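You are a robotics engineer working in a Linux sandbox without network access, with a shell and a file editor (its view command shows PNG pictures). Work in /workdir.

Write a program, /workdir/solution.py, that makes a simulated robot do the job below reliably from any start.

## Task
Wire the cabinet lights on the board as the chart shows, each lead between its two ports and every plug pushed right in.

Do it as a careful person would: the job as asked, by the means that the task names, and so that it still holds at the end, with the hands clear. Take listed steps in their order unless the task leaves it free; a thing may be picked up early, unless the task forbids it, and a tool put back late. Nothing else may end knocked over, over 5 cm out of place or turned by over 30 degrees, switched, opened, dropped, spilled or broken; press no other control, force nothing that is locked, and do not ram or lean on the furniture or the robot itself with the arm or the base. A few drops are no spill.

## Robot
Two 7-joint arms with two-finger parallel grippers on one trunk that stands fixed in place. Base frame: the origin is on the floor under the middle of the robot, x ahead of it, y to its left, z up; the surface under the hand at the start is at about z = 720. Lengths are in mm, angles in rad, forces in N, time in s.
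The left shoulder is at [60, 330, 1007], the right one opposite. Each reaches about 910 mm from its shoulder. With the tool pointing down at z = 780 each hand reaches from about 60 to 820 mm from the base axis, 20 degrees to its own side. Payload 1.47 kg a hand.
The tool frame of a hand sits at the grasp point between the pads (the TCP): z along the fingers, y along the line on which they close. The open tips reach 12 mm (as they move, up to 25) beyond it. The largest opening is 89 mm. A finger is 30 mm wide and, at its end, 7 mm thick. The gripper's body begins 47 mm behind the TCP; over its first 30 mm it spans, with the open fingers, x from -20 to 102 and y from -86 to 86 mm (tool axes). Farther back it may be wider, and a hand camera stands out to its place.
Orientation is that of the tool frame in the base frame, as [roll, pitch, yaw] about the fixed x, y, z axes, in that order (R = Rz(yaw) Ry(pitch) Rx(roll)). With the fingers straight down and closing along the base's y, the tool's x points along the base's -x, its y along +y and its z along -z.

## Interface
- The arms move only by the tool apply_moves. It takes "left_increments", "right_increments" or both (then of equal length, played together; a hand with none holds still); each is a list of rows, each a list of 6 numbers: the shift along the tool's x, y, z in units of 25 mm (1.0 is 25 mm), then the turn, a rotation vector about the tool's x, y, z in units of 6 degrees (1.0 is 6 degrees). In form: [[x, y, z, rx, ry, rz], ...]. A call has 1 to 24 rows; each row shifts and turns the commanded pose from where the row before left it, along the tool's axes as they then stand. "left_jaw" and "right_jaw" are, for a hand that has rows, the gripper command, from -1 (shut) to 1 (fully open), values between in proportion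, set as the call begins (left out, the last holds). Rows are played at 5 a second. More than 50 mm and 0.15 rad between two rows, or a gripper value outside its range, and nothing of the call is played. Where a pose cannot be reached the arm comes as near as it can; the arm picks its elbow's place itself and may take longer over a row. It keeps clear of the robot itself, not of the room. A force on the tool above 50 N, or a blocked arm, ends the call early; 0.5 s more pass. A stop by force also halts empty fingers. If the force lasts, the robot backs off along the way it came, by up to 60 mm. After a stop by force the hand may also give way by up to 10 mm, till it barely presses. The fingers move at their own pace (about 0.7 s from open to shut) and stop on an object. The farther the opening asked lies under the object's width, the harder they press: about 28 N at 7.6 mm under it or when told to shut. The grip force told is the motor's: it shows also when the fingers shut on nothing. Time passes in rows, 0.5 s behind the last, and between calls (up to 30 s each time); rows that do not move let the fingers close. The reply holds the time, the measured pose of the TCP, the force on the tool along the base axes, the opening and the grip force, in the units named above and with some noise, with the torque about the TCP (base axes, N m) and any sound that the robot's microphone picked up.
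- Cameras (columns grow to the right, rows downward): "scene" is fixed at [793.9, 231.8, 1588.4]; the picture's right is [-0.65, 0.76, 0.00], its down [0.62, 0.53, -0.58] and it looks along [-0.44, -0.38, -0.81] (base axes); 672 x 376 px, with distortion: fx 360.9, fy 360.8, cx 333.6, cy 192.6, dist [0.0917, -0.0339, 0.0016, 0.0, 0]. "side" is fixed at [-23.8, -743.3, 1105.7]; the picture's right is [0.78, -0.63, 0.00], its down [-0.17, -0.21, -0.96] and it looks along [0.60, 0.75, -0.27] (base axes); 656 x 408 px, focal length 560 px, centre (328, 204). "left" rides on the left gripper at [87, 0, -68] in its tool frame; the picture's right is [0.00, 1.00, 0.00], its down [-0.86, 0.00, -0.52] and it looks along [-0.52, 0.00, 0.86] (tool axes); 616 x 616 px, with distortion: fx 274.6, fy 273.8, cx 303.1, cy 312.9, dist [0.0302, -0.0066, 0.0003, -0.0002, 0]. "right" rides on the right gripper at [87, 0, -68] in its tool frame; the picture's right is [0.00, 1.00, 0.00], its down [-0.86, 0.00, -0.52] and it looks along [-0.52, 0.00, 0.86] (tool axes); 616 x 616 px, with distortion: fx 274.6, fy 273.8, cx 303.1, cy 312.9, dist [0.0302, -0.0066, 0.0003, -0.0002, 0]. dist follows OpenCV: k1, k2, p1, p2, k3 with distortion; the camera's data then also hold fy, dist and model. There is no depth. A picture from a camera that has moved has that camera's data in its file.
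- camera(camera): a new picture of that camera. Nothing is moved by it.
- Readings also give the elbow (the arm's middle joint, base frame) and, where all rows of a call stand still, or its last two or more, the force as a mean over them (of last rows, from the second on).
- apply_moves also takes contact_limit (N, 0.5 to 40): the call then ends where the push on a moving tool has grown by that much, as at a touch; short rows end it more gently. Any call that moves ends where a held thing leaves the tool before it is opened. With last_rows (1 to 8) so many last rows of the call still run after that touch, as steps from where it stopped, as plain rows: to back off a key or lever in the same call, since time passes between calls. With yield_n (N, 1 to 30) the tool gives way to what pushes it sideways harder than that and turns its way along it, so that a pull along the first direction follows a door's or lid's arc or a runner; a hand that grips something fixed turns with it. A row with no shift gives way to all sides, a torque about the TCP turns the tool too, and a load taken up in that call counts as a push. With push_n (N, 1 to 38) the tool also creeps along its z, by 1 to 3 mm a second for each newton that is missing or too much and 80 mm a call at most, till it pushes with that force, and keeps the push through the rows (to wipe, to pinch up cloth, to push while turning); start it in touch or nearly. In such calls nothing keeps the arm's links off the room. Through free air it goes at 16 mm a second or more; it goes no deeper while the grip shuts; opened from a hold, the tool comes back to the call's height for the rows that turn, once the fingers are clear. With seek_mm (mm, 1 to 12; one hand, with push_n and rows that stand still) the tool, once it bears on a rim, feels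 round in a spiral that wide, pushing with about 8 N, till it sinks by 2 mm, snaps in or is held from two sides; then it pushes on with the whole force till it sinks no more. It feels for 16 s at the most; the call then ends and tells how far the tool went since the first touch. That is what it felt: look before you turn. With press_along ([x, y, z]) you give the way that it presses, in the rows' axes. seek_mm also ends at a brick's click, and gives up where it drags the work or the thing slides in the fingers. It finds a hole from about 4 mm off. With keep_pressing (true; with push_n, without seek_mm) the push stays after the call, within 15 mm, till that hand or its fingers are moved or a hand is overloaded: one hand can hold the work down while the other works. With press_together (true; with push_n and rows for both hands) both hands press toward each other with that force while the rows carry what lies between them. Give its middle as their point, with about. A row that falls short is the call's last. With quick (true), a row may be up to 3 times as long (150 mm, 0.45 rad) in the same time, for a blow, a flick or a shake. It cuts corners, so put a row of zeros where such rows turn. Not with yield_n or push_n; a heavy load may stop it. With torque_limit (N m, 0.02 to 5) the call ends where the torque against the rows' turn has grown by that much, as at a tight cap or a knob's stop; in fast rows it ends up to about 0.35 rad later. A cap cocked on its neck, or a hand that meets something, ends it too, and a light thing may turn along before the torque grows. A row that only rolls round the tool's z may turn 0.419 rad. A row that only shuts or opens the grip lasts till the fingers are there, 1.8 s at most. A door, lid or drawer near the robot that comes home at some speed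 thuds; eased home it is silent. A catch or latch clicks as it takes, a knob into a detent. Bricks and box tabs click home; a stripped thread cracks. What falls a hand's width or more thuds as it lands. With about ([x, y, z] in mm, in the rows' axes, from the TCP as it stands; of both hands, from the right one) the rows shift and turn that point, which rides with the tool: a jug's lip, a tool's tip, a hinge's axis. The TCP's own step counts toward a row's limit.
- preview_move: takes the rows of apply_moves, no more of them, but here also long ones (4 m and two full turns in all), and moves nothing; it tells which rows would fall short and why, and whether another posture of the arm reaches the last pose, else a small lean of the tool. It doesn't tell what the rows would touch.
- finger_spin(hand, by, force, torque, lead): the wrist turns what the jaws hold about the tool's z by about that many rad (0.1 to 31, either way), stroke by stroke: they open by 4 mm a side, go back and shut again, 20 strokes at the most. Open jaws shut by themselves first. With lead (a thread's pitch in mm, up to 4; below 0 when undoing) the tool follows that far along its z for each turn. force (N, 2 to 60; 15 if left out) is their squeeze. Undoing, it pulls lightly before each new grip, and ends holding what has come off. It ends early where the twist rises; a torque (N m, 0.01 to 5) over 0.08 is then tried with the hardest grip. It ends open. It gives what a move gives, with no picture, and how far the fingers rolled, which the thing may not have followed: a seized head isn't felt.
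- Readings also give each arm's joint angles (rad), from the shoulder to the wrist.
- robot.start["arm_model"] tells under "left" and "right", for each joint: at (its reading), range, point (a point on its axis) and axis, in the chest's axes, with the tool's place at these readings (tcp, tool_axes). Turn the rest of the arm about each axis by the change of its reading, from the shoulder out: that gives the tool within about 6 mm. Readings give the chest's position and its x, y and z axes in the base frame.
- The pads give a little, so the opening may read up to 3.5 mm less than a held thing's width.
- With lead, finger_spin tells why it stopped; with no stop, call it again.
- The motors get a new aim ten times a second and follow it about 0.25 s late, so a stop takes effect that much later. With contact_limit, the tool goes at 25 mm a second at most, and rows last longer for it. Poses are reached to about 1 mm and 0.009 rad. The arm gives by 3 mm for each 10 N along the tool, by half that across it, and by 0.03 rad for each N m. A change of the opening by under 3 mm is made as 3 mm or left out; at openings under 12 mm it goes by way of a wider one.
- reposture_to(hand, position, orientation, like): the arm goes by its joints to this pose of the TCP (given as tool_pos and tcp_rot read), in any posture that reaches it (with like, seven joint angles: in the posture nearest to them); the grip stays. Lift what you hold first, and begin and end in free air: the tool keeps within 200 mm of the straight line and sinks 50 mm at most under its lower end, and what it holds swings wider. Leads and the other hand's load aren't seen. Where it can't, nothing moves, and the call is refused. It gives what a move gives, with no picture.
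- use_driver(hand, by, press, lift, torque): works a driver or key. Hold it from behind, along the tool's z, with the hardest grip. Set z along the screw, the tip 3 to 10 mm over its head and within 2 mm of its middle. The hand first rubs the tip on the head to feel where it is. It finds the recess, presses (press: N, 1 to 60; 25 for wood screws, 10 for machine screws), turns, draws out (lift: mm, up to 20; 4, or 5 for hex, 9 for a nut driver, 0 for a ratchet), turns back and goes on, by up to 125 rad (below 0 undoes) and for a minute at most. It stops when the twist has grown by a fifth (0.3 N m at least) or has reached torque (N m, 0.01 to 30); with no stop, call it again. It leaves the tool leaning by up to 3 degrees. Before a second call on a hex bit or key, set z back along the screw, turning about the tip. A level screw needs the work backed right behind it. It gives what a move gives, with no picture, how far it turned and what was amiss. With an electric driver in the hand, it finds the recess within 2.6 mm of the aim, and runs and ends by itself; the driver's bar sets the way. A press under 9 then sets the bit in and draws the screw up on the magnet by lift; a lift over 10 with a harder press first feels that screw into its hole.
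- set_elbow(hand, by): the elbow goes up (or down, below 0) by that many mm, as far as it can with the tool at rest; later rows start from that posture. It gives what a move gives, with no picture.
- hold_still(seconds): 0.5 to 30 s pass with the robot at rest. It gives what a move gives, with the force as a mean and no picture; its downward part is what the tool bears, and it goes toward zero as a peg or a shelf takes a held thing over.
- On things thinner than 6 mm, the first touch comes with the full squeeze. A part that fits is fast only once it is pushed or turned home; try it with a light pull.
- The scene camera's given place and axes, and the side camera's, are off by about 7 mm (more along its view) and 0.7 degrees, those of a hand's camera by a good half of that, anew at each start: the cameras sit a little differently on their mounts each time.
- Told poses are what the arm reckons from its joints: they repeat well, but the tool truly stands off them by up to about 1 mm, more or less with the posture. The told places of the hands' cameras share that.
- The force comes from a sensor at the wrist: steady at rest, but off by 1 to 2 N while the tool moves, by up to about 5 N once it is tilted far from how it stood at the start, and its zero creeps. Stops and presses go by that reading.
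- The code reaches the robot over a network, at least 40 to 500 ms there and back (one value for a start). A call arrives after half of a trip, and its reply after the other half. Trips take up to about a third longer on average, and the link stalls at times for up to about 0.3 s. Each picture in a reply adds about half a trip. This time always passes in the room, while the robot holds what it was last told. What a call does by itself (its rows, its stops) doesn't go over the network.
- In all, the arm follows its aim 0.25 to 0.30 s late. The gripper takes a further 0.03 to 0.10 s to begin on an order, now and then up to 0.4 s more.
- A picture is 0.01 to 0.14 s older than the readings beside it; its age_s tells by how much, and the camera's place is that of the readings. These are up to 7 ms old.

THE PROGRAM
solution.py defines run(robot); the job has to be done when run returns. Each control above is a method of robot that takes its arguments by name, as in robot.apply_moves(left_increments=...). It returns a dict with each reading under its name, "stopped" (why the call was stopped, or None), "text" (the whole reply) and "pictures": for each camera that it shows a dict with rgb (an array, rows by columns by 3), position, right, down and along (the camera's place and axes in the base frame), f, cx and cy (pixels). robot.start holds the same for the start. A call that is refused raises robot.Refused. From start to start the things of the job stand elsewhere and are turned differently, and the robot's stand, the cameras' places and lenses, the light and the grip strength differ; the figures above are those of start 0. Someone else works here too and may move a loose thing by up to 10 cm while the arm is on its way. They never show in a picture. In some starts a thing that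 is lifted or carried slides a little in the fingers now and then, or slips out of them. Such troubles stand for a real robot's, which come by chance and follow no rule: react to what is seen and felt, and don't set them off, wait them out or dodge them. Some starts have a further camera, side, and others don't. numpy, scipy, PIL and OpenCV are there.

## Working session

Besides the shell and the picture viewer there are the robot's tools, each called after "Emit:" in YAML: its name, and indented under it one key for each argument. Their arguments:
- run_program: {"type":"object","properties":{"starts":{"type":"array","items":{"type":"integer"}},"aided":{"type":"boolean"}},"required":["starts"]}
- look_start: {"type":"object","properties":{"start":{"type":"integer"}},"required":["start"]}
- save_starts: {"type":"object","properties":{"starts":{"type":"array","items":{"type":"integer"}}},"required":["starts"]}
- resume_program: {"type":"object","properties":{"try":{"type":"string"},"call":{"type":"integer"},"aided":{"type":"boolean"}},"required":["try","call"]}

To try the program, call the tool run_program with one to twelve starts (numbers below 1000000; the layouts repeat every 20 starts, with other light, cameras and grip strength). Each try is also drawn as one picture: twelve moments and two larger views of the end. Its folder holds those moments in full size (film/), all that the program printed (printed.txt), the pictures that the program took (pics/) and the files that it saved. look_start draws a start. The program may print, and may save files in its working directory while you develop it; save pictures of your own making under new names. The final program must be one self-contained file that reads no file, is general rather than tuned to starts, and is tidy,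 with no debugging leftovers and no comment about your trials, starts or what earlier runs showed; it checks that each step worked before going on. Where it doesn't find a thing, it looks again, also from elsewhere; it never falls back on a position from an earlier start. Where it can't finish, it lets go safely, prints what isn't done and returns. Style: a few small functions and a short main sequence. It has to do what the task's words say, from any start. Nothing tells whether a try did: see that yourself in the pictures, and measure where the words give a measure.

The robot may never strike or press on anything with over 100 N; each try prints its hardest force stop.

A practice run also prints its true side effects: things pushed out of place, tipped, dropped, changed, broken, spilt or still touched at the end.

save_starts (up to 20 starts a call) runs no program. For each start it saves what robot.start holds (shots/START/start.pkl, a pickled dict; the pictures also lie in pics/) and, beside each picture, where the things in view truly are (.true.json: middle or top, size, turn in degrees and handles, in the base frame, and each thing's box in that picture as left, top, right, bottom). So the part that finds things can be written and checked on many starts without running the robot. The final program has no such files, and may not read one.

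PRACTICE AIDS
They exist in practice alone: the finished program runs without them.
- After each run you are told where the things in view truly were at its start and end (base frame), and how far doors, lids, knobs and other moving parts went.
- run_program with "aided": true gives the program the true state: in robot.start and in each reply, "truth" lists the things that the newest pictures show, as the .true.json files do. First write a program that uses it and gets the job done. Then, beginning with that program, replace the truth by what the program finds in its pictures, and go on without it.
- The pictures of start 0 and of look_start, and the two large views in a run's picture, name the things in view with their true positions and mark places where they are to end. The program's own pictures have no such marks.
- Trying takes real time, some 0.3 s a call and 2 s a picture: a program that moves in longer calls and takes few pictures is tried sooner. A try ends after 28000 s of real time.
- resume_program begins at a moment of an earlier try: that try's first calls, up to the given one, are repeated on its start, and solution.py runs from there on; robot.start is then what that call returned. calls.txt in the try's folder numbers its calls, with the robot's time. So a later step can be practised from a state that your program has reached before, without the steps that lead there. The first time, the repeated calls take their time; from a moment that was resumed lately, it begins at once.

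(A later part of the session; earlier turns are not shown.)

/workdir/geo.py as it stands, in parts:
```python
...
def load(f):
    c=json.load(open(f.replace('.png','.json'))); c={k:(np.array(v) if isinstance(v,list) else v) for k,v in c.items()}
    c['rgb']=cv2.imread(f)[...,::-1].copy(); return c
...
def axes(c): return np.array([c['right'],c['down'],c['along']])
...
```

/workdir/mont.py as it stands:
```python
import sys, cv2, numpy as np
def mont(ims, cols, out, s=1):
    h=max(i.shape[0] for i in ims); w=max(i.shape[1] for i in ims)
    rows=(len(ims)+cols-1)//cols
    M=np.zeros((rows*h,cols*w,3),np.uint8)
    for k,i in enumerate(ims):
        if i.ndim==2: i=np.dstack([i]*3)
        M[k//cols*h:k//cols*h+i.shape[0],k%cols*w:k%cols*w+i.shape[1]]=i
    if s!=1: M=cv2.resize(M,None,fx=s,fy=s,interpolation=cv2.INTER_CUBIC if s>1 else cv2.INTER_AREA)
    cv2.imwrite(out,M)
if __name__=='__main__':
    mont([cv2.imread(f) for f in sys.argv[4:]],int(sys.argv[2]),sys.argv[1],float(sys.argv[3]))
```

View /workdir/v/a.png

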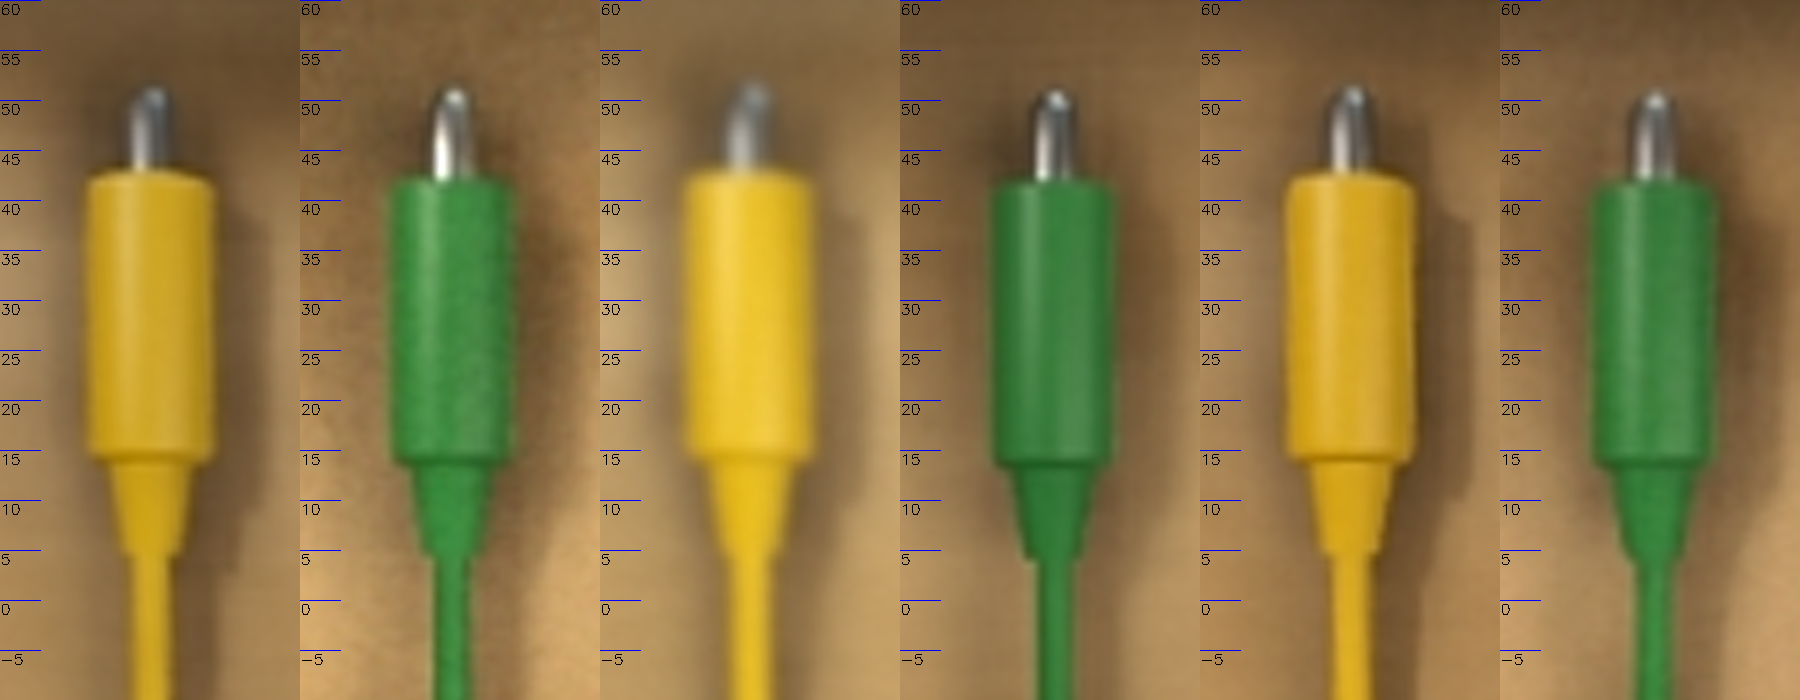

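```bash
cd /workdir; cat > core1.py <<'E'
import pickle, time
import cv2
import numpy as np
from scipy import ndimage
from scipy.optimize import least_squares
from scipy.spatial.transform import Rotation
np.set_printoptions(precision=1,suppress=True,linewidth=200)
LOG=open('log.txt','w')
def log(*a): print(*a,file=LOG,flush=True)
TOP, FACE, PORT_Z = 732.0, 75.0, 777.0
PORT_Y = np.array([225,160,110,47,9,-29,-67,-140,-212,-284.])
DOWN = np.diag([-1.0, 1.0, -1.0])
def turn(yaw=0.0, pitch=0.0, roll=0.0):
    return Rotation.from_euler("ZXY", [yaw, roll, -pitch], degrees=True).as_matrix()
def rotmat(v): return Rotation.from_rotvec(v).as_matrix()
class View:
    def __init__(s, pic, tool):
        s.rgb = pic["rgb"]; s.pic = pic; s.tool = tool
        s.K = np.array([[pic["f"],0,pic["cx"]],[0,pic.get("fy",pic["f"]),pic["cy"]],[0,0,1]])
        s.dist = np.array(pic.get("dist", np.zeros(5)), float)
        s.mount(np.zeros(6))
    def mount(s, m):
        s.pos = s.pic["position"] + s.tool @ m[:3]
        s.axes = np.array([s.pic[k] for k in ("right","down","along")]) @ rotmat(s.tool @ m[3:]).T
        return s
    def project(s, P):
        q = (P - s.pos) @ s.axes.T
        x, y = (q[..., k] / np.maximum(q[..., 2], 1e-3) for k in (0, 1))
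        k1,k2,p1,p2,k3 = s.dist; r = np.minimum(x*x+y*y, 4); g = 1+r*(k1+r*(k2+r*k3))
        return np.stack([s.K[0,0]*(x*g+2*p1*x*y+p2*(r+2*x*x))+s.K[0,2], s.K[1,1]*(y*g+p1*(r+2*y*y)+2*p2*x*y)+s.K[1,2]],-1)
    def sample(s, img, P):
        m = s.project(P).clip(-1e4,1e4).astype(np.float32)
        return cv2.remap(img, m[...,0], m[...,1], cv2.INTER_LINEAR)
class Board:
    def __init__(s, x, y, yaw): s.o, s.yaw, s.R = np.array([x,y,0.]), yaw, turn(yaw)
    def at(s, P): return s.o + np.asarray(P,float) @ s.R.T
    def local(s, P): return (P - s.o) @ s.R
class Arm:
    def __init__(s, robot, side):
        s.robot, s.side, s.sign = robot, side, 1 if side=="left" else -1
        s.m = np.zeros(6); s.read(robot.start); s.cp, s.cR = s.p, s.R
    def read(s, r):
        s.r = r
        s.p = np.array(r[s.side+'_tool_pos'], float)
        s.R = Rotation.from_euler('xyz', r[s.side+'_tcp_rot']).as_matrix()
        s.F = np.array(r[s.side+'_wrist_force'], float)
        s.gap = r[s.side+'_finger_gap']
        return r
    def play(s, rows, gap=None, **kw):
        if gap is not None: kw[s.side+'_jaw'] = float(np.clip(gap/44.4-1,-1,1))
        return s.read(s.robot.apply_moves(**{s.side+'_increments': np.array(rows,float).tolist()}, **kw))
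    def go(s, p, R=None, step=30, gap=None, **kw):
        p = np.array(p, float); R = s.cR if R is None else R
        rv = Rotation.from_matrix(s.cR.T @ R).as_rotvec()
        n = int(max(1, np.ceil(np.linalg.norm(p-s.cp)/step), np.ceil(np.linalg.norm(rv)/0.12)))
        rows = [[*((s.cR @ rotmat(rv*i/n)).T @ (p-s.cp)/n/25), *(np.degrees(rv/n)/6)] for i in range(n)]
        for i in range(0, n, 24):
            r = s.play(rows[i:i+24], gap, **kw)
            if r['stopped']: break
        s.cp, s.cR = (s.p, R) if r['stopped'] else (p, R)
        log('go', s.side, p, 'err', s.p-p, np.degrees(Rotation.from_matrix(s.R@R.T).as_rotvec()), 'F', s.F, 'gap', s.gap, r['stopped'], r['clock'])
        return r
    def look(s):
        return View(s.robot.camera(camera=s.side)["pictures"][s.side], s.R).mount(s.m)
def find_board(views):
    step=3.
    g=np.stack(np.meshgrid(np.arange(0,1000,step),np.arange(-750,750,step),[TOP],indexing='ij'),-1)[:,:,0]
    s=0
    for v in views:
        hsv=cv2.cvtColor(cv2.GaussianBlur(v.rgb,(0,0),1),cv2.COLOR_RGB2HSV)
        wood=(hsv[...,0]>=13)&(hsv[...,0]<=27)&(hsv[...,1]>70)&(hsv[...,2]>70)
        s=s+v.sample(np.where(wood,1,-1).astype(np.float32),g)
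    s=s.clip(-1,1); best=(-1,)
    u,v=np.meshgrid(np.arange(-110,111)*step,np.arange(-130,131)*step,indexing='ij')
    for a in np.radians(np.arange(-20,20.1,1)):
        x,y=np.cos(a)*u+np.sin(a)*v,-np.sin(a)*u+np.cos(a)*v
        k=((x>-145)&(x<75)&(abs(y)<330)).astype(np.float32)
        r=cv2.filter2D(s,-1,k/k.sum(),borderType=cv2.BORDER_CONSTANT)
        i=np.unravel_index(r.argmax(),r.shape)
        if r[i]>best[0]: best=(r[i],g[i],a)
    return Board(*best[1][:2],np.degrees(best[2]))
def find_hole(view, board, i, reach=16, res=.4):
    n=int((reach+8)/res); g=np.arange(-n,n+1)*res
    k=np.arange(-17,18)*res; r=np.hypot(*np.meshgrid(k,k)); ang=np.arctan2(*np.meshgrid(k,k))
    inner=(r<2.8).astype(np.float32); inner/=inner.sum()
    sect=[((r>4.3)&(r<6.2)&(np.cos(ang-a)>.9)).astype(np.float32) for a in np.arange(8)*np.pi/4]
    L=np.log(view.rgb.astype(np.float32).mean(2)+10); y=PORT_Y[i]
    P=board.at(np.stack(np.broadcast_arrays(FACE,y+g[None,:],PORT_Z+g[:,None]),-1))
    m=view.project(P); v=P[n,n]-view.pos; v/=np.linalg.norm(v)
    if m.min()<3 or m.max()>612 or v@board.R[:,0]<0.3: return None
    I=view.sample(L,P)
    mid=cv2.filter2D(I,-1,inner); S=np.array([cv2.filter2D(I,-1,s/s.sum()) for s in sect])
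    sc=S.min(0)-mid-0.5*(S.max(0)-S.min(0)); sc[np.hypot(*np.meshgrid(g,g))>reach]=-1
    j=np.unravel_index(sc.argmax(),sc.shape)
    if sc[j]<0.03: return None
    cy,cx=j
    for it in range(3):
        rr=np.hypot(*np.meshgrid(np.arange(2*n+1)-cx,np.arange(2*n+1)-cy))*res
        w=np.clip((S.mean(0)[j]-I)/(S.mean(0)[j]-mid[j])*2-.5,0,1)*(rr<5)
        cy,cx=ndimage.center_of_mass(w)
    return view.project(board.at([FACE,y+(cx-n)*res,PORT_Z+(cy-n)*res]))
def park(a): a.go([380,a.sign*330,1000],turn(a.sign*17)@DOWN)
def survey(robot):
    arms=[Arm(robot,'left'),Arm(robot,'right')]
    board=find_board([View(robot.start['pictures'][a.side],a.R) for a in arms])
    for a in arms: park(a)
    views=[]
    for k,a in enumerate(arms):
        s=a.sign; yc=s*105
        for (x,y,z,yaw,pitch,roll) in [(45,-40,850,-20,15,0),(45,-40,850,0,15,-25),(20,0,820,0,35,0),(45,30,850,0,15,25),(50,30,850,30,15,0),(70,60,860,0,0,0)]:
            a.go(board.at([x,yc+s*y,z]),board.R@turn(s*yaw,pitch,s*roll)@DOWN,gap=22)
            views.append((k,a.look()))
        park(a)
    x=np.r_[np.zeros(12),board.o[:2],board.yaw,0]
    for reach in (18,5):
        obs=[(k,v,[(i,uv) for i in range(10) for uv in [find_hole(v,board,i,reach)] if uv is not None]) for k,v in views]
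        def res(x):
            b=Board(*x[12:15]); r=[x[:12]/np.array([10,10,10,.02,.02,.02]*2),[x[15]/1]]
            for k,v,hs in obs:
                v.mount(x[6*k:6*k+6])
                r+=[v.project(b.at([FACE,PORT_Y[i],PORT_Z+x[15]]))-uv for i,uv in hs]
            return np.concatenate(r)
        sol=least_squares(res,x,loss='cauchy',f_scale=1,x_scale='jac'); x=sol.x; res(x); board=Board(*x[12:15])
        log('cal',x*np.r_[[1,1,1,57,57,57]*2,1,1,1,1],len(sol.fun)//2,np.median(abs(sol.fun)),(abs(sol.fun)>2).sum())
    for k,a in enumerate(arms): a.m=x[6*k:6*k+6]
    return arms,board
E
cat core1.py > solution.py; cat >> solution.py <<'E'
DATA=[]
def shot(a,tag,board):
    r=a.robot.camera(camera=a.side); v=View(r['pictures'][a.side],a.R).mount(a.m)
    T=r['truth']
    log('shot',len(DATA),tag,[(t['name'][:3],board.local(np.array(t['centre'])).round().tolist(),t['yaw']+90-round(board.yaw),t['tilt']) for t in T if 'plug' in t['name']])
    DATA.append(dict(side=a.side,tag=tag,p=a.p,R=a.R,gap=a.gap,m=a.m,pic=v.pic,T=T,board=(*board.o[:2],board.yaw)))
    pickle.dump(DATA,open('data.pkl','wb'))
    return T
def tcp(board,shoulder,yaw=0,pitch=7):
    R=board.R@turn(yaw,pitch)@DOWN
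    tip=board.at(np.array(shoulder)+turn(yaw)@[-18,0,-3.4])
    return tip-R[:,2]*24.4,R
def run(robot):
    (L,R),board=survey(robot)
    a=L
    a.go(*tcp(board,[42.5,235,790]),gap=26)
    p=a.cp.copy()
    for d in (0,.3,.6,.9,1.2,1.5,1.2,.9,.6,.3,0): a.go(p+[d,d,d])
    shot(a,'above',board)
    a.go(*tcp(board,[42.5,235,750]))
    a.go(*tcp(board,[42.5,235,738.2]),step=4,contact_limit=5)
    shot(a,'around',board)
    r=a.play([[0]*6],gap=0); log(r['text'])
    shot(a,'held',board)
    a.go(*tcp(board,[42.5,235,777]))
    shot(a,'lifted',board)
    a.go(*tcp(board,[60,160,777]))
    shot(a,'before',board)
    R.go(board.at([30,20,790]),board.R@turn(70,40)@DOWN)
    shot(R,'side',board)
    for x in np.arange(64,80,1.):
        r=a.go(*tcp(board,[x,160,777]))
        log('   at',board.local(a.p-tcp(board,[0,0,0])[0]+board.o),a.r['left_moment'],[l for l in r['text'].split('\n') if 'sound' in l or 'click' in l])
        if x in (68,72,76): shot(a,'in',board); shot(R,'side',board)
        if a.F[0]<-35: break
    log(r['text'])
    shot(R,'side',board)
    a.go(*tcp(board,[75,160,777]))
    a.play([[0]*6],gap=22)
    shot(R,'side',board)
    a.go(*tcp(board,[70,160,830]))
    shot(a,'after',board); shot(R,'side',board)
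    park(R); park(L)
E
```

```text
(no output)
```

Emit:
run_program:
  starts: [0]
  aided: true

```text
start 0: the program ran to its end; ended at 95 s after 83 calls; force stops 0; side effects: none; picture: runs/004_start0/film.png
truly, at the start (base frame, mm): red lead middle [420.0, 201.0, 735.0]; red plug middle [492.0, 237.0, 738.0], turned -89.0 degrees; red plug middle [493.0, 167.0, 738.0], turned -89.0 degrees; yellow lead middle [422.0, 91.0, 735.0]; yellow plug middle [494.0, 127.0, 738.0], turned -89.0 degrees; yellow plug middle [495.0, 57.0, 738.0], turned -89.0 degrees; blue lead middle [396.0, -300.0, 735.0]; blue plug middle [501.0, -223.0, 738.0], turned -89.0 degrees; blue plug middle [503.0, -373.0, 738.0], turned -89.0 degrees; green lead middle [410.0, -140.0, 735.0]; green plug middle [498.0, -93.0, 738.0], turned -89.0 degrees; green plug middle [500.0, -183.0, 738.0], turned -89.0 degrees; black lead middle [424.0, -19.0, 735.0]; black plug middle [496.0, 17.0, 738.0], turned -89.0 degrees; black plug middle [497.0, -53.0, 738.0], turned -89.0 degrees; lighting board middle [470.0, -69.0, 767.0], turned -89.0 degrees
truly, at the end (base frame, mm): red lead middle [448.0, 141.0, 750.0]; red plug middle [494.0, 232.0, 738.0], turned -48.0 degrees; red plug middle [524.0, 92.0, 777.0], turned -89.0 degrees; yellow lead middle [422.0, 91.0, 735.0]; yellow plug middle [494.0, 127.0, 738.0], turned -89.0 degrees; yellow plug middle [495.0, 57.0, 738.0], turned -89.0 degrees; blue lead middle [396.0, -300.0, 735.0]; blue plug middle [501.0, -223.0, 738.0], turned -89.0 degrees; blue plug middle [503.0, -373.0, 738.0], turned -89.0 degrees; green lead middle [410.0, -140.0, 735.0]; green plug middle [498.0, -93.0, 738.0], turned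 -89.0 degrees; green plug middle [500.0, -183.0, 738.0], turned -89.0 degrees; black lead middle [424.0, -19.0, 735.0]; black plug middle [496.0, 17.0, 738.0], turned -89.0 degrees; black plug middle [497.0, -53.0, 738.0], turned -89.0 degrees
```

```bash
cd /workdir; R=runs/004_start0; grep -n cal $R/log.txt; sed -n '19,$p' $R/log.txt | grep -v -E '^(right_|chest|left_elbow|left_joint|left_tcp|clock)' | cut -c1-230 | sed 's/, (.yel.*//'; cat > show.py <<'E'
import sys,pickle,cv2
from mont import mont
D=pickle.load(open(sys.argv[1]+'/data.pkl','rb'))
idx=eval(sys.argv[2]); cols=int(sys.argv[3]); s=float(sys.argv[4]); crop=eval(sys.argv[5]) if len(sys.argv)>5 else (0,616,0,616)
ims=[]
for i in idx:
    im=D[i]['pic']['rgb'][crop[0]:crop[1],crop[2]:crop[3],::-1].copy()
    im=cv2.resize(im,None,fx=s,fy=s,interpolation=cv2.INTER_CUBIC if s>1 else cv2.INTER_AREA)
    cv2.putText(im,f"{i} {D[i]['tag']}",(3,16),0,.55,(255,0,255),2); ims.append(im)
mont(ims,cols,'v/a.png')
E
python3 show.py $R 'range(15)' 5 1 '(100,500,110,510)'
```

```text
17:cal [  8.7   0.3  -5.8   0.2   0.    0.2  -0.4  -4.1  -3.   -0.1  -0.3   0.1 469.6 -68.    0.9   0. ] 71 0.17034513398056106 2
18:cal [  8.7   0.1  -5.8   0.1   0.    0.2  -0.2  -4.2  -3.   -0.1  -0.4   0.1 469.5 -68.2   0.9   0. ] 78 0.19173499276979555 0
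go left [487.2 167.2 810.8] err [-0.8 -0.2 -1.2] [-0.1  0.   0.3] F [0.  0.  0.3] gap 26.0 None 44.4
go left [487.2 167.2 810.8] err [-0.9 -0.1 -1. ] [-0.1  0.   0.3] F [ 0.   0.2 -0.1] gap 26.0 None 45.4
go left [487.5 167.5 811.1] err [-0.3  0.1 -0.1] [-0.2  0.   0.3] F [ 0.1 -0.2 -0.2] gap 26.0 None 46.4
go left [487.8 167.8 811.4] err [-0.7 -0.4 -0.6] [-0.1  0.   0.3] F [-0.2 -0.1  0.1] gap 26.0 None 47.3
go left [488.1 168.1 811.7] err [-0.2  0.2  0.1] [-0.2  0.   0.3] F [-0.2  0.1 -0.2] gap 26.0 None 48.3
go left [488.4 168.4 812. ] err [-0.6 -0.2 -0.3] [-0.1  0.   0.3] F [-0.2 -0.2 -0.1] gap 26.0 None 49.3
go left [488.7 168.7 812.3] err [-0.9 -0.5 -0.5] [-0.1  0.   0.3] F [-0.3  0.1  0.1] gap 26.0 None 50.3
go left [488.4 168.4 812. ] err [-0.6 -0.2 -0.2] [-0.1  0.   0.3] F [-0.1  0.3  0. ] gap 26.0 None 51.2
go left [488.1 168.1 811.7] err [-0.3  0.1  0.1] [-0.1  0.   0.3] F [ 0.  -0.1  0.2] gap 26.0 None 52.2
go left [487.8 167.8 811.4] err [-0.8 -0.3 -0.7] [-0.1  0.   0.3] F [0.2 0.1 0. ] gap 26.0 None 53.2
go left [487.5 167.5 811.1] err [-0.4  0.  -0.3] [-0.1  0.   0.3] F [-0.1 -0.2  0.1] gap 26.0 None 54.2
go left [487.2 167.2 810.8] err [-0.2  0.3 -0.1] [-0.1  0.   0.3] F [ 0.  -0.3  0. ] gap 26.0 None 55.2
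shot 0 above [('red', [27.0, 305.0, 738.0], 0.0, 90), ('red', [27.0, 235.0, 738.0], 0.0, 90)
go left [487.2 167.2 770.8] err [-0.6  0.5 -0.7] [-0.1  0.   0.3] F [-0.2 -0.1 -0.1] gap 26.0 None 56.6
go left [487.2 167.2 759. ] err [-0.2  0.2 -0.3] [-0.1  0.   0.2] F [0.3 0.  1.6] gap 26.0 None 58.0
shot 1 around [('red', [27.0, 305.0, 738.0], 0.0, 90), ('red', [27.0, 235.0, 738.0], 0.0, 90)
left_tool_pos: [487.0, 167.3, 758.7]
left_wrist_force: [0.4, 0.1, 0.5]
left_mean force: [0.1, 0.31, 0.89]
left_moment: [-0.02, 0.09, 0.0]
left_finger_gap: 12.4
left_gripper_force: 28.0
left joints allow a turn about the tool's z of: [1.047, -6.283]
shot 2 held [('red', [27.0, 305.0, 738.0], 0.0, 90), ('red', [27.0, 236.0, 738.0], 0.0, 90)
go left [487.2 167.2 797.8] err [-0.5  0.7 -0.6] [-0.1 -0.1  0.2] F [0.2 0.1 0.1] gap 12.4 None 61.2
shot 3 lifted [('red', [28.0, 308.0, 738.0], 0.0, 90), ('red', [27.0, 236.0, 777.0], 0.0, 90)
go left [505.9  92.5 797.8] err [-0.   0.6 -0.4] [-0.1  0.   0.2] F [0.5 0.3 0.1] gap 12.4 None 62.9
shot 4 before [('red', [28.0, 300.0, 738.0], 38.0, 90), ('red', [45.0, 160.0, 777.0], 0.0, 90)
go right [499.2 -47.7 790. ] err [-101.7 -240.3  179.6] [-17.3  33.4 -72.3] F [-0.3 -0.4  0.3] gap 22.1 None 64.5
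shot 5 side [('red', [28.0, 300.0, 738.0], 38.0, 90), ('red', [45.0, 160.0, 777.0], 0.0, 90)
go left [509.9  92.5 797.8] err [-0.9 -0.  -0.3] [-0.1  0.   0.2] F [0.1 0.  0.1] gap 12.4 None 65.8
   at [ 63.1 160.  776.7] [0.0, 0.03, -0.01] []
go left [510.9  92.5 797.8] err [-0.5 -0.  -0.3] [-0.1 -0.1  0.2] F [ 0.1 -0.1  0. ] gap 12.4 None 66.8
   at [ 64.5 160.  776.7] [0.03, 0.02, 0.0] []
go left [511.9  92.6 797.8] err [-0.1 -0.1 -0.3] [-0.2 -0.1  0.2] F [ 0.2 -0.1  0.3] gap 12.4 None 67.8
   at [ 65.9 159.9 776.7] [0.02, 0.04, 0.0] []
go left [512.9  92.6 797.8] err [ 0.2 -0.3 -0.5] [-0.2  0.   0.2] F [-0.2  0.3 -0.3] gap 12.4 None 68.7
   at [ 67.2 159.7 776.5] [0.01, 0.04, 0.01] []
go left [513.9  92.6 797.8] err [-0.4 -0.2 -0.5] [-0.2  0.   0.1] F [-1.2 -1.2  0.3] gap 12.4 None 69.7
   at [ 67.6 159.8 776.5] [-0.03, 0.03, -0.04] []
shot 6 in [('red', [29.0, 300.0, 738.0], 40.0, 90), ('red', [53.0, 159.0, 777.0], 0.0, 90)
shot 7 side [('red', [29.0, 300.0, 738.0], 40.0, 90), ('red', [53.0, 159.0, 777.0], 0.0, 90)
go left [514.9  92.6 797.8] err [-1.3 -0.3 -0.5] [-0.2  0.   0.1] F [-1.8 -2.1 -0.1] gap 12.4 None 71.3
   at [ 67.7 159.7 776.5] [-0.03, 0.06, -0.06] []
go left [515.9  92.6 797.8] err [-1.4 -0.2 -0.4] [-0.2  0.1  0.1] F [-3.8 -1.6  1.2] gap 12.4 None 72.3
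   at [ 68.6 159.8 776.6] [-0.03, 0.06, -0.05] []
go left [516.9  92.6 797.8] err [-2.1 -0.2 -0.4] [-0.2  0.1  0.1] F [-4.8 -1.2  1.7] gap 12.4 None 73.3
   at [ 68.9 159.8 776.6] [-0.07, 0.05, -0.04] []
go left [517.9  92.7 797.8] err [-2.3 -0.4 -0.4] [-0.1  0.2  0.1] F [-5.6 -1.3  2.2] gap 12.4 None 74.3
   at [ 69.7 159.7 776.6] [-0.05, 0.05, -0.04] []
shot 8 in [('red', [29.0, 300.0, 738.0], 40.0, 90), ('red', [55.0, 159.0, 777.0], 0.0, 90)
shot 9 side [('red', [29.0, 300.0, 738.0], 40.0, 90), ('red', [55.0, 159.0, 777.0], 0.0, 90)
go left [518.9  92.7 797.8] err [-3.2 -0.4 -0.3] [-0.1  0.4  0.1] F [-6.9 -1.3  1.8] gap 12.4 None 75.9
   at [ 69.8 159.7 776.7] [-0.05, 0.12, -0.04] []
go left [519.9  92.7 797.8] err [-4.2 -0.4 -0.3] [-0.1  0.4  0.1] F [-6.8 -1.3  1.9] gap 12.4 None 76.9
   at [ 69.8 159.7 776.7] [-0.05, 0.11, -0.04] []
go left [520.9  92.7 797.8] err [-4.4 -0.4 -0.3] [-0.1  0.4  0.1] F [-9.2 -0.6  3.9] gap 12.4 None 77.8
   at [ 70.6 159.7 776.7] [-0.02, 0.08, -0.01] []
go left [521.9  92.7 797.8] err [-5.2 -0.4 -0.3] [-0.   0.4  0.1] F [-10.4  -0.3   4.8] gap 12.4 None 78.9
   at [ 70.8 159.7 776.7] [-0.01, 0.12, -0.01] []
shot 10 in [('red', [29.0, 300.0, 738.0], 41.0, 90), ('red', [56.0, 159.0, 777.0], 0.0, 90)
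shot 11 side [('red', [29.0, 300.0, 738.0], 41.0, 90), ('red', [56.0, 159.0, 777.0], 0.0, 90)
go left [522.9  92.7 797.8] err [-5.9 -0.4 -0.3] [-0.1  0.5  0.1] F [-11.7  -0.6   5.3] gap 12.4 None 80.4
   at [ 71.1 159.7 776.7] [-0.05, 0.12, -0.02] []
go left [523.9  92.8 797.8] err [-6.3 -0.6 -0.3] [-0.   0.6  0.2] F [-13.5   0.5   6.1] gap 12.4 None 81.4
   at [ 71.7 159.6 776.7] [-0.02, 0.12, 0.01] []
go left [524.9  92.8 797.8] err [-7.  -0.5 -0.2] [-0.   0.7  0.1] F [-14.7  -0.1   6.4] gap 12.4 None 82.4
   at [ 72.  159.6 776.8] [0.01, 0.16, 0.0] []
left_tool_pos: [517.9, 92.3, 797.6]
left_wrist_force: [-14.7, -0.1, 6.4]
left_moment: [0.01, 0.16, 0.0]
left_finger_gap: 12.4
left_gripper_force: 27.8
left joints allow a turn about the tool's z of: [1.047, -6.283]
shot 12 side [('red', [29.0, 300.0, 738.0], 41.0, 90), ('red', [57.0, 159.0, 777.0], 0.0, 90)
go left [520.9  92.7 797.8] err [-3.1 -0.4 -0.4] [-0.1  0.3  0.1] F [-7.8 -0.8  3.3] gap 12.4 None 83.7
shot 13 side [('red', [29.0, 300.0, 738.0], 41.0, 90), ('red', [57.0, 159.0, 777.0], 0.0, 90)
go left [515.9  92.6 850.8] err [-1.2  0.3  0.2] [-0.3  0.1  0.1] F [0.1 0.1 0.1] gap 22.1 None 87.2
shot 14 after [('red', [29.0, 300.0, 738.0], 41.0, 90), ('red', [57.0, 159.0, 777.0], 0.0, 90)
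shot 15 side [('red', [29.0, 300.0, 738.0], 41.0, 90), ('red', [57.0, 159.0, 777.0], 0.0, 90)
go right [ 380. -330. 1000.] err [-112.6   52.6  318.2] [-17.2  33.4 -72.2] F [ 2.8 -0.7 -1.2] gap 22.1 None 91.5
go left [ 380.  330. 1000.] err [-1.3  0.9 -0.5] [-0.4  0.1 -0. ] F [0.2 0.1 0.4] gap 22.1 None 94.7
```

View /workdir/v/a.png

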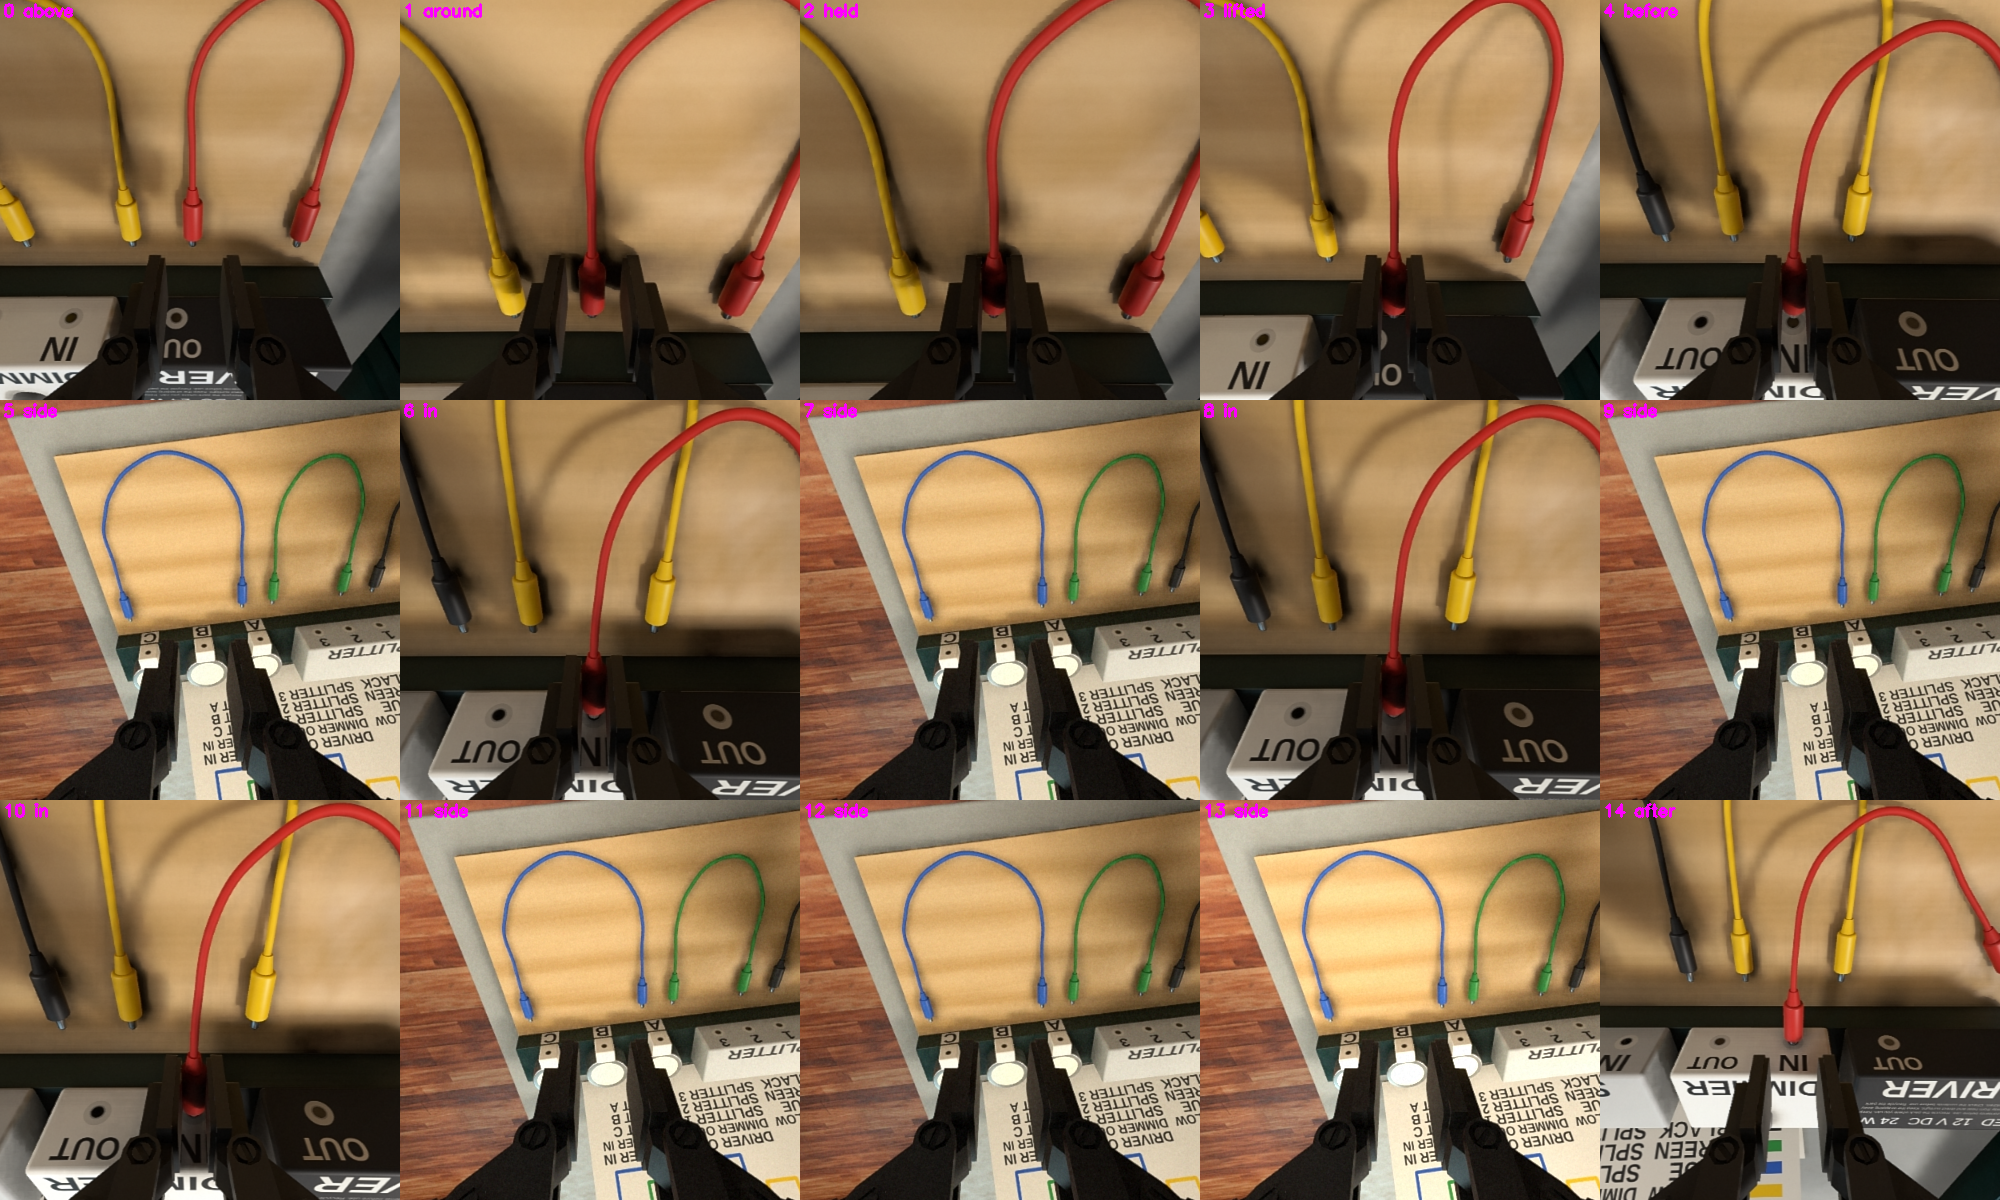

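```bash
cd /workdir; python3 - <<'E'
s=open('core1.py').read()
s=s.replace("""        s.cp, s.cR = (s.p, R) if r['stopped'] else (p, R)
""","""        s.cp, s.cR = (s.p, R) if r['stopped'] else (p, R)
        if np.linalg.norm(s.p-p)>3 and np.linalg.norm(s.F)<4 and not r['stopped']:
            s.cp,s.cR=s.p,s.R; log('SHORT',extra(r))
""")
s=s.replace("TOP, FACE,","""def extra(r): return [l for l in r['text'].split('\\n') if not l.startswith(('left_','right_','chest','clock'))]
TOP, FACE,""",1)
s+='''
DATA=[]
def plugs(T,board): return [(t['name'][:3],board.local(np.array(t['centre'])).round().tolist(),t['yaw']+90-round(board.yaw),t['tilt']) for t in T if 'plug' in t['name']]
def shot(a,tag,board):
    r=a.robot.camera(camera=a.side); v=View(r['pictures'][a.side],a.R).mount(a.m)
    T=r['truth']
    log('shot',len(DATA),tag,' '.join(f"{n}({p[0]:.0f},{p[1]:.0f},{p[2]:.0f};{y:.0f},{t})" for n,p,y,t in plugs(T,board)))
    DATA.append(dict(side=a.side,tag=tag,p=a.p,R=a.R,gap=a.gap,m=a.m,pic=v.pic,T=T,board=(*board.o[:2],board.yaw)))
    pickle.dump(DATA,open('data.pkl','wb'))
    return T
def tcp(board,shoulder,yaw=0,pitch=7):
    R=board.R@turn(yaw,pitch)@DOWN
    tip=board.at(np.array(shoulder)+turn(yaw)@[-18,0,-3.4])
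    return tip-R[:,2]*24.4,R
def where(a,board): return board.local(a.p-tcp(board,[0,0,0])[0]+board.o)
def pick(a,board,col,y):
    a.go(*tcp(board,[50,y,850]),gap=24)
    T=shot(a,'find '+col,board)
    n,p,yaw,t=min([q for q in plugs(T,board) if q[0]==col[:3] and q[1][2]<770],key=lambda q:abs(q[1][1]-y))
    sh=np.array(p)+turn(yaw)@[15.3,0,0]
    a.go(*tcp(board,sh+[0,0,60],yaw)); shot(a,'above',board)
    a.go(*tcp(board,sh+[0,0,10],yaw))
    a.go(*tcp(board,[*sh[:2],738.5],yaw),step=4,contact_limit=5)
    a.play([[0]*6],gap=0); log('gap',a.gap)
    shot(a,'held',board)
    return sh,yaw
def carry(a,board,sh,yaw,y,z):
    a.go(*tcp(board,[*sh[:2],z],yaw)); a.go(*tcp(board,[45,y,z]),step=20)
def insert(a,board,y,**kw):
    a.go(*tcp(board,[58,y,777.3]));shot(a,'before',board)
    a.go(*tcp(board,[64,y,777.3]))
    r=a.play([[0]*6]*kw.pop('n',5),press_along=(a.cR.T@board.R[:,0]).tolist(),**kw)
    log('PUSH',kw,where(a,board),a.F,r['clock'],r['stopped'],extra(r)); shot(a,'pushed',board)
    r=a.play([[0]*6]*2); log('  rest',where(a,board),a.F)
    a.play([[0]*6],gap=22); log('  open',where(a,board),a.F); a.cp=a.p
    a.go(*tcp(board,[70,y,830])); shot(a,'after',board)
'''
open('core1.py','w').write(s)
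E
cat core1.py > solution.py; cat >> solution.py <<'E'
def run(robot):
    (L,R),board=survey(robot)
    def job(a,col,y0,y,z=790,**kw):
        sh,yaw=pick(a,board,col,y0); carry(a,board,sh,yaw,y,z); insert(a,board,y,**kw)
    job(R,'blue',-305,-284,push_n=35,seek_mm=4)
    sh,yaw=pick(R,board,'blue',-155); carry(R,board,sh,yaw,-248,755); R.go(*tcp(board,[42,-248,739]),step=5); R.play([[0]*6],gap=24); R.go(*tcp(board,[42,-248,830])); shot(R,'parked',board)
    job(R,'green',-115,-212,push_n=35,n=10)
    job(R,'black',15,-140,push_n=35,seek_mm=4)
    park(R)
    job(L,'black',60,-67,push_n=25,seek_mm=4)
    park(L)
    job(R,'green',-25,-29,push_n=25,seek_mm=4)
    job(R,'blue',-248,9,z=810,push_n=38,seek_mm=4)
    park(R)
    job(L,'yellow',125,47,push_n=30,seek_mm=4)
    job(L,'yellow',195,110,push_n=30,seek_mm=4)
    job(L,'red',235,160,push_n=30,seek_mm=4)
    job(L,'red',305,225,push_n=30,seek_mm=4)
    L.go(*tcp(board,[30,100,950])); shot(L,'end',board); park(L)
    R.go(*tcp(board,[30,-130,950])); shot(R,'end',board); park(R)
E
```

```text
(no output)
```

Emit:
run_program:
  starts: [0]
  aided: true

```text
start 0: the program ran to its end; ended at 436 s after 242 calls; force stops 0; side effects: none; picture: runs/005_start0/film.png
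truly, at the start (base frame, mm): red lead middle [420.0, 201.0, 735.0]; red plug middle [492.0, 237.0, 738.0], turned -89.0 degrees; red plug middle [493.0, 167.0, 738.0], turned -89.0 degrees; yellow lead middle [422.0, 91.0, 735.0]; yellow plug middle [494.0, 127.0, 738.0], turned -89.0 degrees; yellow plug middle [495.0, 57.0, 738.0], turned -89.0 degrees; blue lead middle [396.0, -300.0, 735.0]; blue plug middle [501.0, -223.0, 738.0], turned -89.0 degrees; blue plug middle [503.0, -373.0, 738.0], turned -89.0 degrees; green lead middle [410.0, -140.0, 735.0]; green plug middle [498.0, -93.0, 738.0], turned -89.0 degrees; green plug middle [500.0, -183.0, 738.0], turned -89.0 degrees; black lead middle [424.0, -19.0, 735.0]; black plug middle [496.0, 17.0, 738.0], turned -89.0 degrees; black plug middle [497.0, -53.0, 738.0], turned -89.0 degrees; lighting board middle [470.0, -69.0, 767.0], turned -89.0 degrees
truly, at the end (base frame, mm): red lead middle [519.0, 122.0, 774.0]; red plug middle [589.0, 160.0, 778.0], turned -86.0 degrees; red plug middle [594.0, 95.0, 778.0], turned -87.0 degrees; yellow lead middle [529.0, 9.0, 768.0]; yellow plug middle [599.0, 46.0, 777.0], turned -87.0 degrees; yellow plug middle [603.0, -18.0, 777.0], turned -87.0 degrees; blue lead middle [522.0, -184.0, 744.0]; blue plug middle [606.0, -56.0, 777.0], turned -86.0 degrees; blue plug middle [592.0, -354.0, 738.0], turned -142.0 degrees; green lead middle [541.0, -192.0, 760.0]; green plug middle [608.0, -93.0, 777.0], turned -87.0 degrees; green plug middle [627.0, -275.0, 777.0], turned -87.0 degrees; black lead middle [542.0, -173.0, 767.0]; black plug middle [610.0, -131.0, 776.0], turned -90.0 degrees; black plug middle [617.0, -204.0, 777.0], turned -87.0 degrees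; lighting board middle [550.0, -69.0, 767.0], turned -86.0 degrees
```

```bash
cd /workdir; R=runs/005_start0; grep -E -A0 'PUSH|rest|open|SHORT|^gap|after|parked' $R/log.txt | cut -c1-520
```

```text
SHORT ['right hand out of reach, approached as far as the arm can: row 4 (row 4: joint 3, 7 at its end (1 is at the shoulder); short by 9.0 mm and 0.035 rad)', "right joints allow a turn about the tool's z of: [6.283, 0.0]"]
--
SHORT ['right hand out of reach, approached as far as the arm can: row 1 (row 1: joint 3, 7 at its end (1 is at the shoulder); short by 9.0 mm and 0.017 rad)', "right joints allow a turn about the tool's z of: [6.283, 0.0]"]
--
SHORT ['right hand out of reach, approached as far as the arm can: row 2 (row 2: joint 3, 7 at its end (1 is at the shoulder); short by 26.0 mm and 0.035 rad)', "right joints allow a turn about the tool's z of: [6.283, 0.0]"]
--
SHORT ['right hand out of reach, approached as far as the arm can: row 11 (row 11: joint 3, 7 at its end (1 is at the shoulder); short by 4.0 mm and 0.017 rad)', "right joints allow a turn about the tool's z of: [6.109, 0.0]"]
--
gap 0.0
--
PUSH {'push_n': 35, 'seek_mm': 4} [  79.6 -287.4  776.6] [-8.5  1.7  2.7] 77.3 None ["right joints allow a turn about the tool's z of: [6.283, -0.698]", 'the right tool went since the first touch: [0.4, -3.0, -0.7]']
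--
  rest [  79.7 -287.4  776.6] [-8.4  1.7  2.8]
  open [  79.7 -287.5  776.8] [-0.7 -0.3  0.1]
SHORT ["right joints allow a turn about the tool's z of: [6.109, -0.698]"]
--
shot 5 after red(28,305,738;0,90) red(27,235,738;0,90) yel(28,195,738;0,90) yel(28,125,738;0,90) blu(29,-155,738;0,90) blu(29,-305,738;0,90) gre(28,-25,738;0,90) gre(28,-115,738;0,90) bla(28,85,738;0,90) bla(29,15,738;0,90)
--
gap 12.4
--
shot 9 parked red(28,305,738;0,90) red(27,235,738;0,90) yel(28,195,738;0,90) yel(28,125,738;0,90) blu(28,-246,738;-24,90) blu(29,-305,738;0,90) gre(28,-25,738;0,90) gre(28,-115,738;0,90) bla(28,85,738;0,90) bla(29,15,738;0,90)
--
gap 12.4
--
PUSH {'push_n': 35} [ 111.4 -212.6  777.3] [-8.3 -3.5  2.3] 112.8 None ["right joints allow a turn about the tool's z of: [5.934, -0.698]", 'heard: snap']
--
  rest [ 111.4 -212.6  777.3] [-8.  -3.4  1.7]
  open [ 111.4 -212.7  777.3] [-0.5 -0.4  0.2]
--
shot 15 after red(31,301,738;3,90) red(35,231,738;3,90) yel(38,190,738;3,90) yel(41,120,738;3,90) blu(63,-250,738;-23,90) blu(67,-309,738;4,90) gre(53,-34,738;35,90) gre(96,-213,777;0,90) bla(44,80,738;3,90) bla(49,11,738;3,90)
SHORT ["right joints allow a turn about the tool's z of: [5.236, -1.222]"]
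--
gap 12.4
--
PUSH {'push_n': 35, 'seek_mm': 4} [ 139.1 -142.9  778.9] [-9.6 -0.5  0.4] 143.3 None ["right joints allow a turn about the tool's z of: [5.76, -0.698]", 'the right tool went since the first touch: [38.4, -1.6, 2.9]']
--
  rest [ 139.1 -143.   778.9] [-9.6 -0.6  0.5]
  open [ 139.1 -143.   778.9] [ 0.1 -0.4 -0.3]
SHORT ["right joints allow a turn about the tool's z of: [5.934, -0.873]"]
--
shot 21 after red(33,293,738;7,90) red(42,223,738;7,90) yel(48,184,738;7,90) yel(56,114,738;7,90) blu(103,-254,738;-19,90) blu(111,-312,738;8,90) gre(78,-38,738;39,90) gre(134,-215,777;5,91) bla(39,5,738;68,90) bla(120,-144,778;5,87)
--
gap 12.4
--
PUSH {'push_n': 25, 'seek_mm': 4} [124.3 -68.2 777.6] [-11.4   1.7   1.4] 188.9 None ["left joints allow a turn about the tool's z of: [0.873, -5.934]", 'the left tool went since the first touch: [2.3, 1.2, 0.0]']
--
  rest [124.3 -68.2 777.6] [-11.2   1.5   1.6]
  open [124.4 -68.2 777.7] [-0.1  0.2  0.1]
SHORT ["left joints allow a turn about the tool's z of: [1.047, -5.934]"]
--
shot 27 after red(33,293,738;7,90) red(42,223,738;7,90) yel(48,184,738;7,90) yel(56,114,738;7,90) blu(103,-254,738;-20,90) blu(111,-312,738;8,90) gre(78,-38,738;40,90) gre(134,-215,777;6,91) bla(110,-71,777;2,90) bla(120,-144,777;6,89)
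--
gap 12.4
--
PUSH {'push_n': 25, 'seek_mm': 4} [121.6 -33.6 778.5] [-7.5 -1.7  0.2] 233.9 None ["right joints allow a turn about the tool's z of: [5.411, -1.047]", 'the right tool went since the first touch: [3.1, -1.6, 0.7]']
--
  rest [121.6 -33.6 778.6] [-7.2 -1.5 -0.1]
  open [121.6 -33.6 778.5] [-0.2 -0.5 -0.3]
SHORT ["right joints allow a turn about the tool's z of: [5.585, -1.047]"]
--
shot 33 after red(33,293,738;7,90) red(42,223,738;7,90) yel(48,184,738;7,90) yel(56,114,738;7,90) blu(103,-254,738;-20,90) blu(111,-312,738;8,90) gre(105,-33,777;3,90) gre(134,-215,777;6,91) bla(110,-71,776;3,93) bla(121,-144,777;6,90)
--
gap 12.4
--
PUSH {'push_n': 38, 'seek_mm': 4} [137.8   4.9 779.8] [-11.9  -0.3   1.8] 269.3 None ["right joints allow a turn about the tool's z of: [5.411, -0.873]", 'the right tool went since the first touch: [25.8, -4.4, 3.1]']
--
  rest [137.8   4.9 779.8] [-11.7   0.    1.7]
  open [137.9   4.8 779.8] [ 0.  -0.3 -0.1]
SHORT ["right joints allow a turn about the tool's z of: [5.411, -1.047]"]
--
shot 39 after red(53,294,738;6,90) red(61,225,738;6,90) yel(67,185,738;6,90) yel(74,116,738;6,90) blu(118,4,778;5,87) blu(114,-295,738;-50,90) gre(121,-33,777;3,90) gre(147,-214,777;5,91) bla(125,-71,776;2,93) bla(134,-144,777;6,90)
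--
gap 12.4
--
PUSH {'push_n': 30, 'seek_mm': 4} [129.  45. 777.] [-9.8  0.1 -1.1] 313.2 None ["left joints allow a turn about the tool's z of: [1.047, -6.109]", 'the left tool went since the first touch: [3.3, 0.8, 0.5]']
--
  rest [129.  45. 777.] [-9.9  0.  -1.5]
  open [129.1  45.  777. ] [0.1 0.  0.4]
SHORT ["left joints allow a turn about the tool's z of: [0.698, -6.109]"]
--
shot 45 after red(53,294,738;6,90) red(61,225,738;6,90) yel(61,173,738;47,90) yel(113,43,777;3,90) blu(118,4,778;6,88) blu(114,-295,738;-50,90) gre(121,-33,777;3,90) gre(147,-214,777;5,91) bla(125,-71,776;2,93) bla(135,-144,777;5,89)
--
gap 12.4
--
PUSH {'push_n': 30, 'seek_mm': 4} [132.6 109.1 778.8] [-9.3 -0.7 -0.3] 354.2 None ["left joints allow a turn about the tool's z of: [1.047, -6.283]", 'the left tool went since the first touch: [14.0, 2.6, 1.5]']
--
  rest [132.6 109.1 778.8] [-9.7 -0.5  0. ]
  open [132.6 109.  778.8] [-0.2  0.3  0.1]
SHORT ["left joints allow a turn about the tool's z of: [0.524, -6.283]"]
--
shot 51 after red(65,298,738;5,90) red(72,228,738;5,90) yel(116,108,777;3,89) yel(121,45,777;3,91) blu(125,6,778;5,88) blu(116,-292,738;-51,90) gre(127,-31,777;3,91) gre(150,-213,777;4,91) bla(130,-68,776;1,93) bla(138,-142,777;4,90)
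--
gap 12.4
--
PUSH {'push_n': 30, 'seek_mm': 4} [139.2 160.  780.8] [-8.6  0.2  1.6] 386.6 None ["left joints allow a turn about the tool's z of: [0.873, -6.283]", 'the left tool went since the first touch: [17.6, 1.7, 2.7]']
--
  rest [139.2 160.  780.7] [-8.6  0.   1.6]
  open [139.2 160.  780.7] [0.1 0.3 0.6]
SHORT ["left joints allow a turn about the tool's z of: [0.524, -6.283]"]
--
shot 57 after red(77,292,738;45,90) red(121,160,779;2,86) yel(126,110,777;2,90) yel(129,47,777;3,91) blu(133,9,777;4,89) blu(117,-290,738;-52,90) gre(134,-28,777;2,91) gre(152,-210,777;2,91) bla(136,-66,776;0,93) bla(143,-139,777;3,90)
--
gap 12.0
--
PUSH {'push_n': 30, 'seek_mm': 4} [141.1 225.5 781.5] [-5.6 -0.5  1.4] 421.0 None ["left joints allow a turn about the tool's z of: [0.873, -6.283]", 'the left tool went since the first touch: [12.0, 0.6, 2.9]']
--
  rest [141.1 225.5 781.5] [-5.5 -0.8  1.3]
  open [141.1 225.5 781.5] [-0.2 -0.1  0.4]
SHORT ["left joints allow a turn about the tool's z of: [0.349, -5.934]"]
--
shot 63 after red(123,226,778;3,86) red(127,161,778;2,87) yel(131,112,777;2,90) yel(134,48,777;2,91) blu(137,10,777;3,89) blu(118,-288,738;-53,90) gre(138,-27,777;2,91) gre(154,-210,777;2,91) bla(139,-65,776;-1,93) bla(145,-138,777;2,90)
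```

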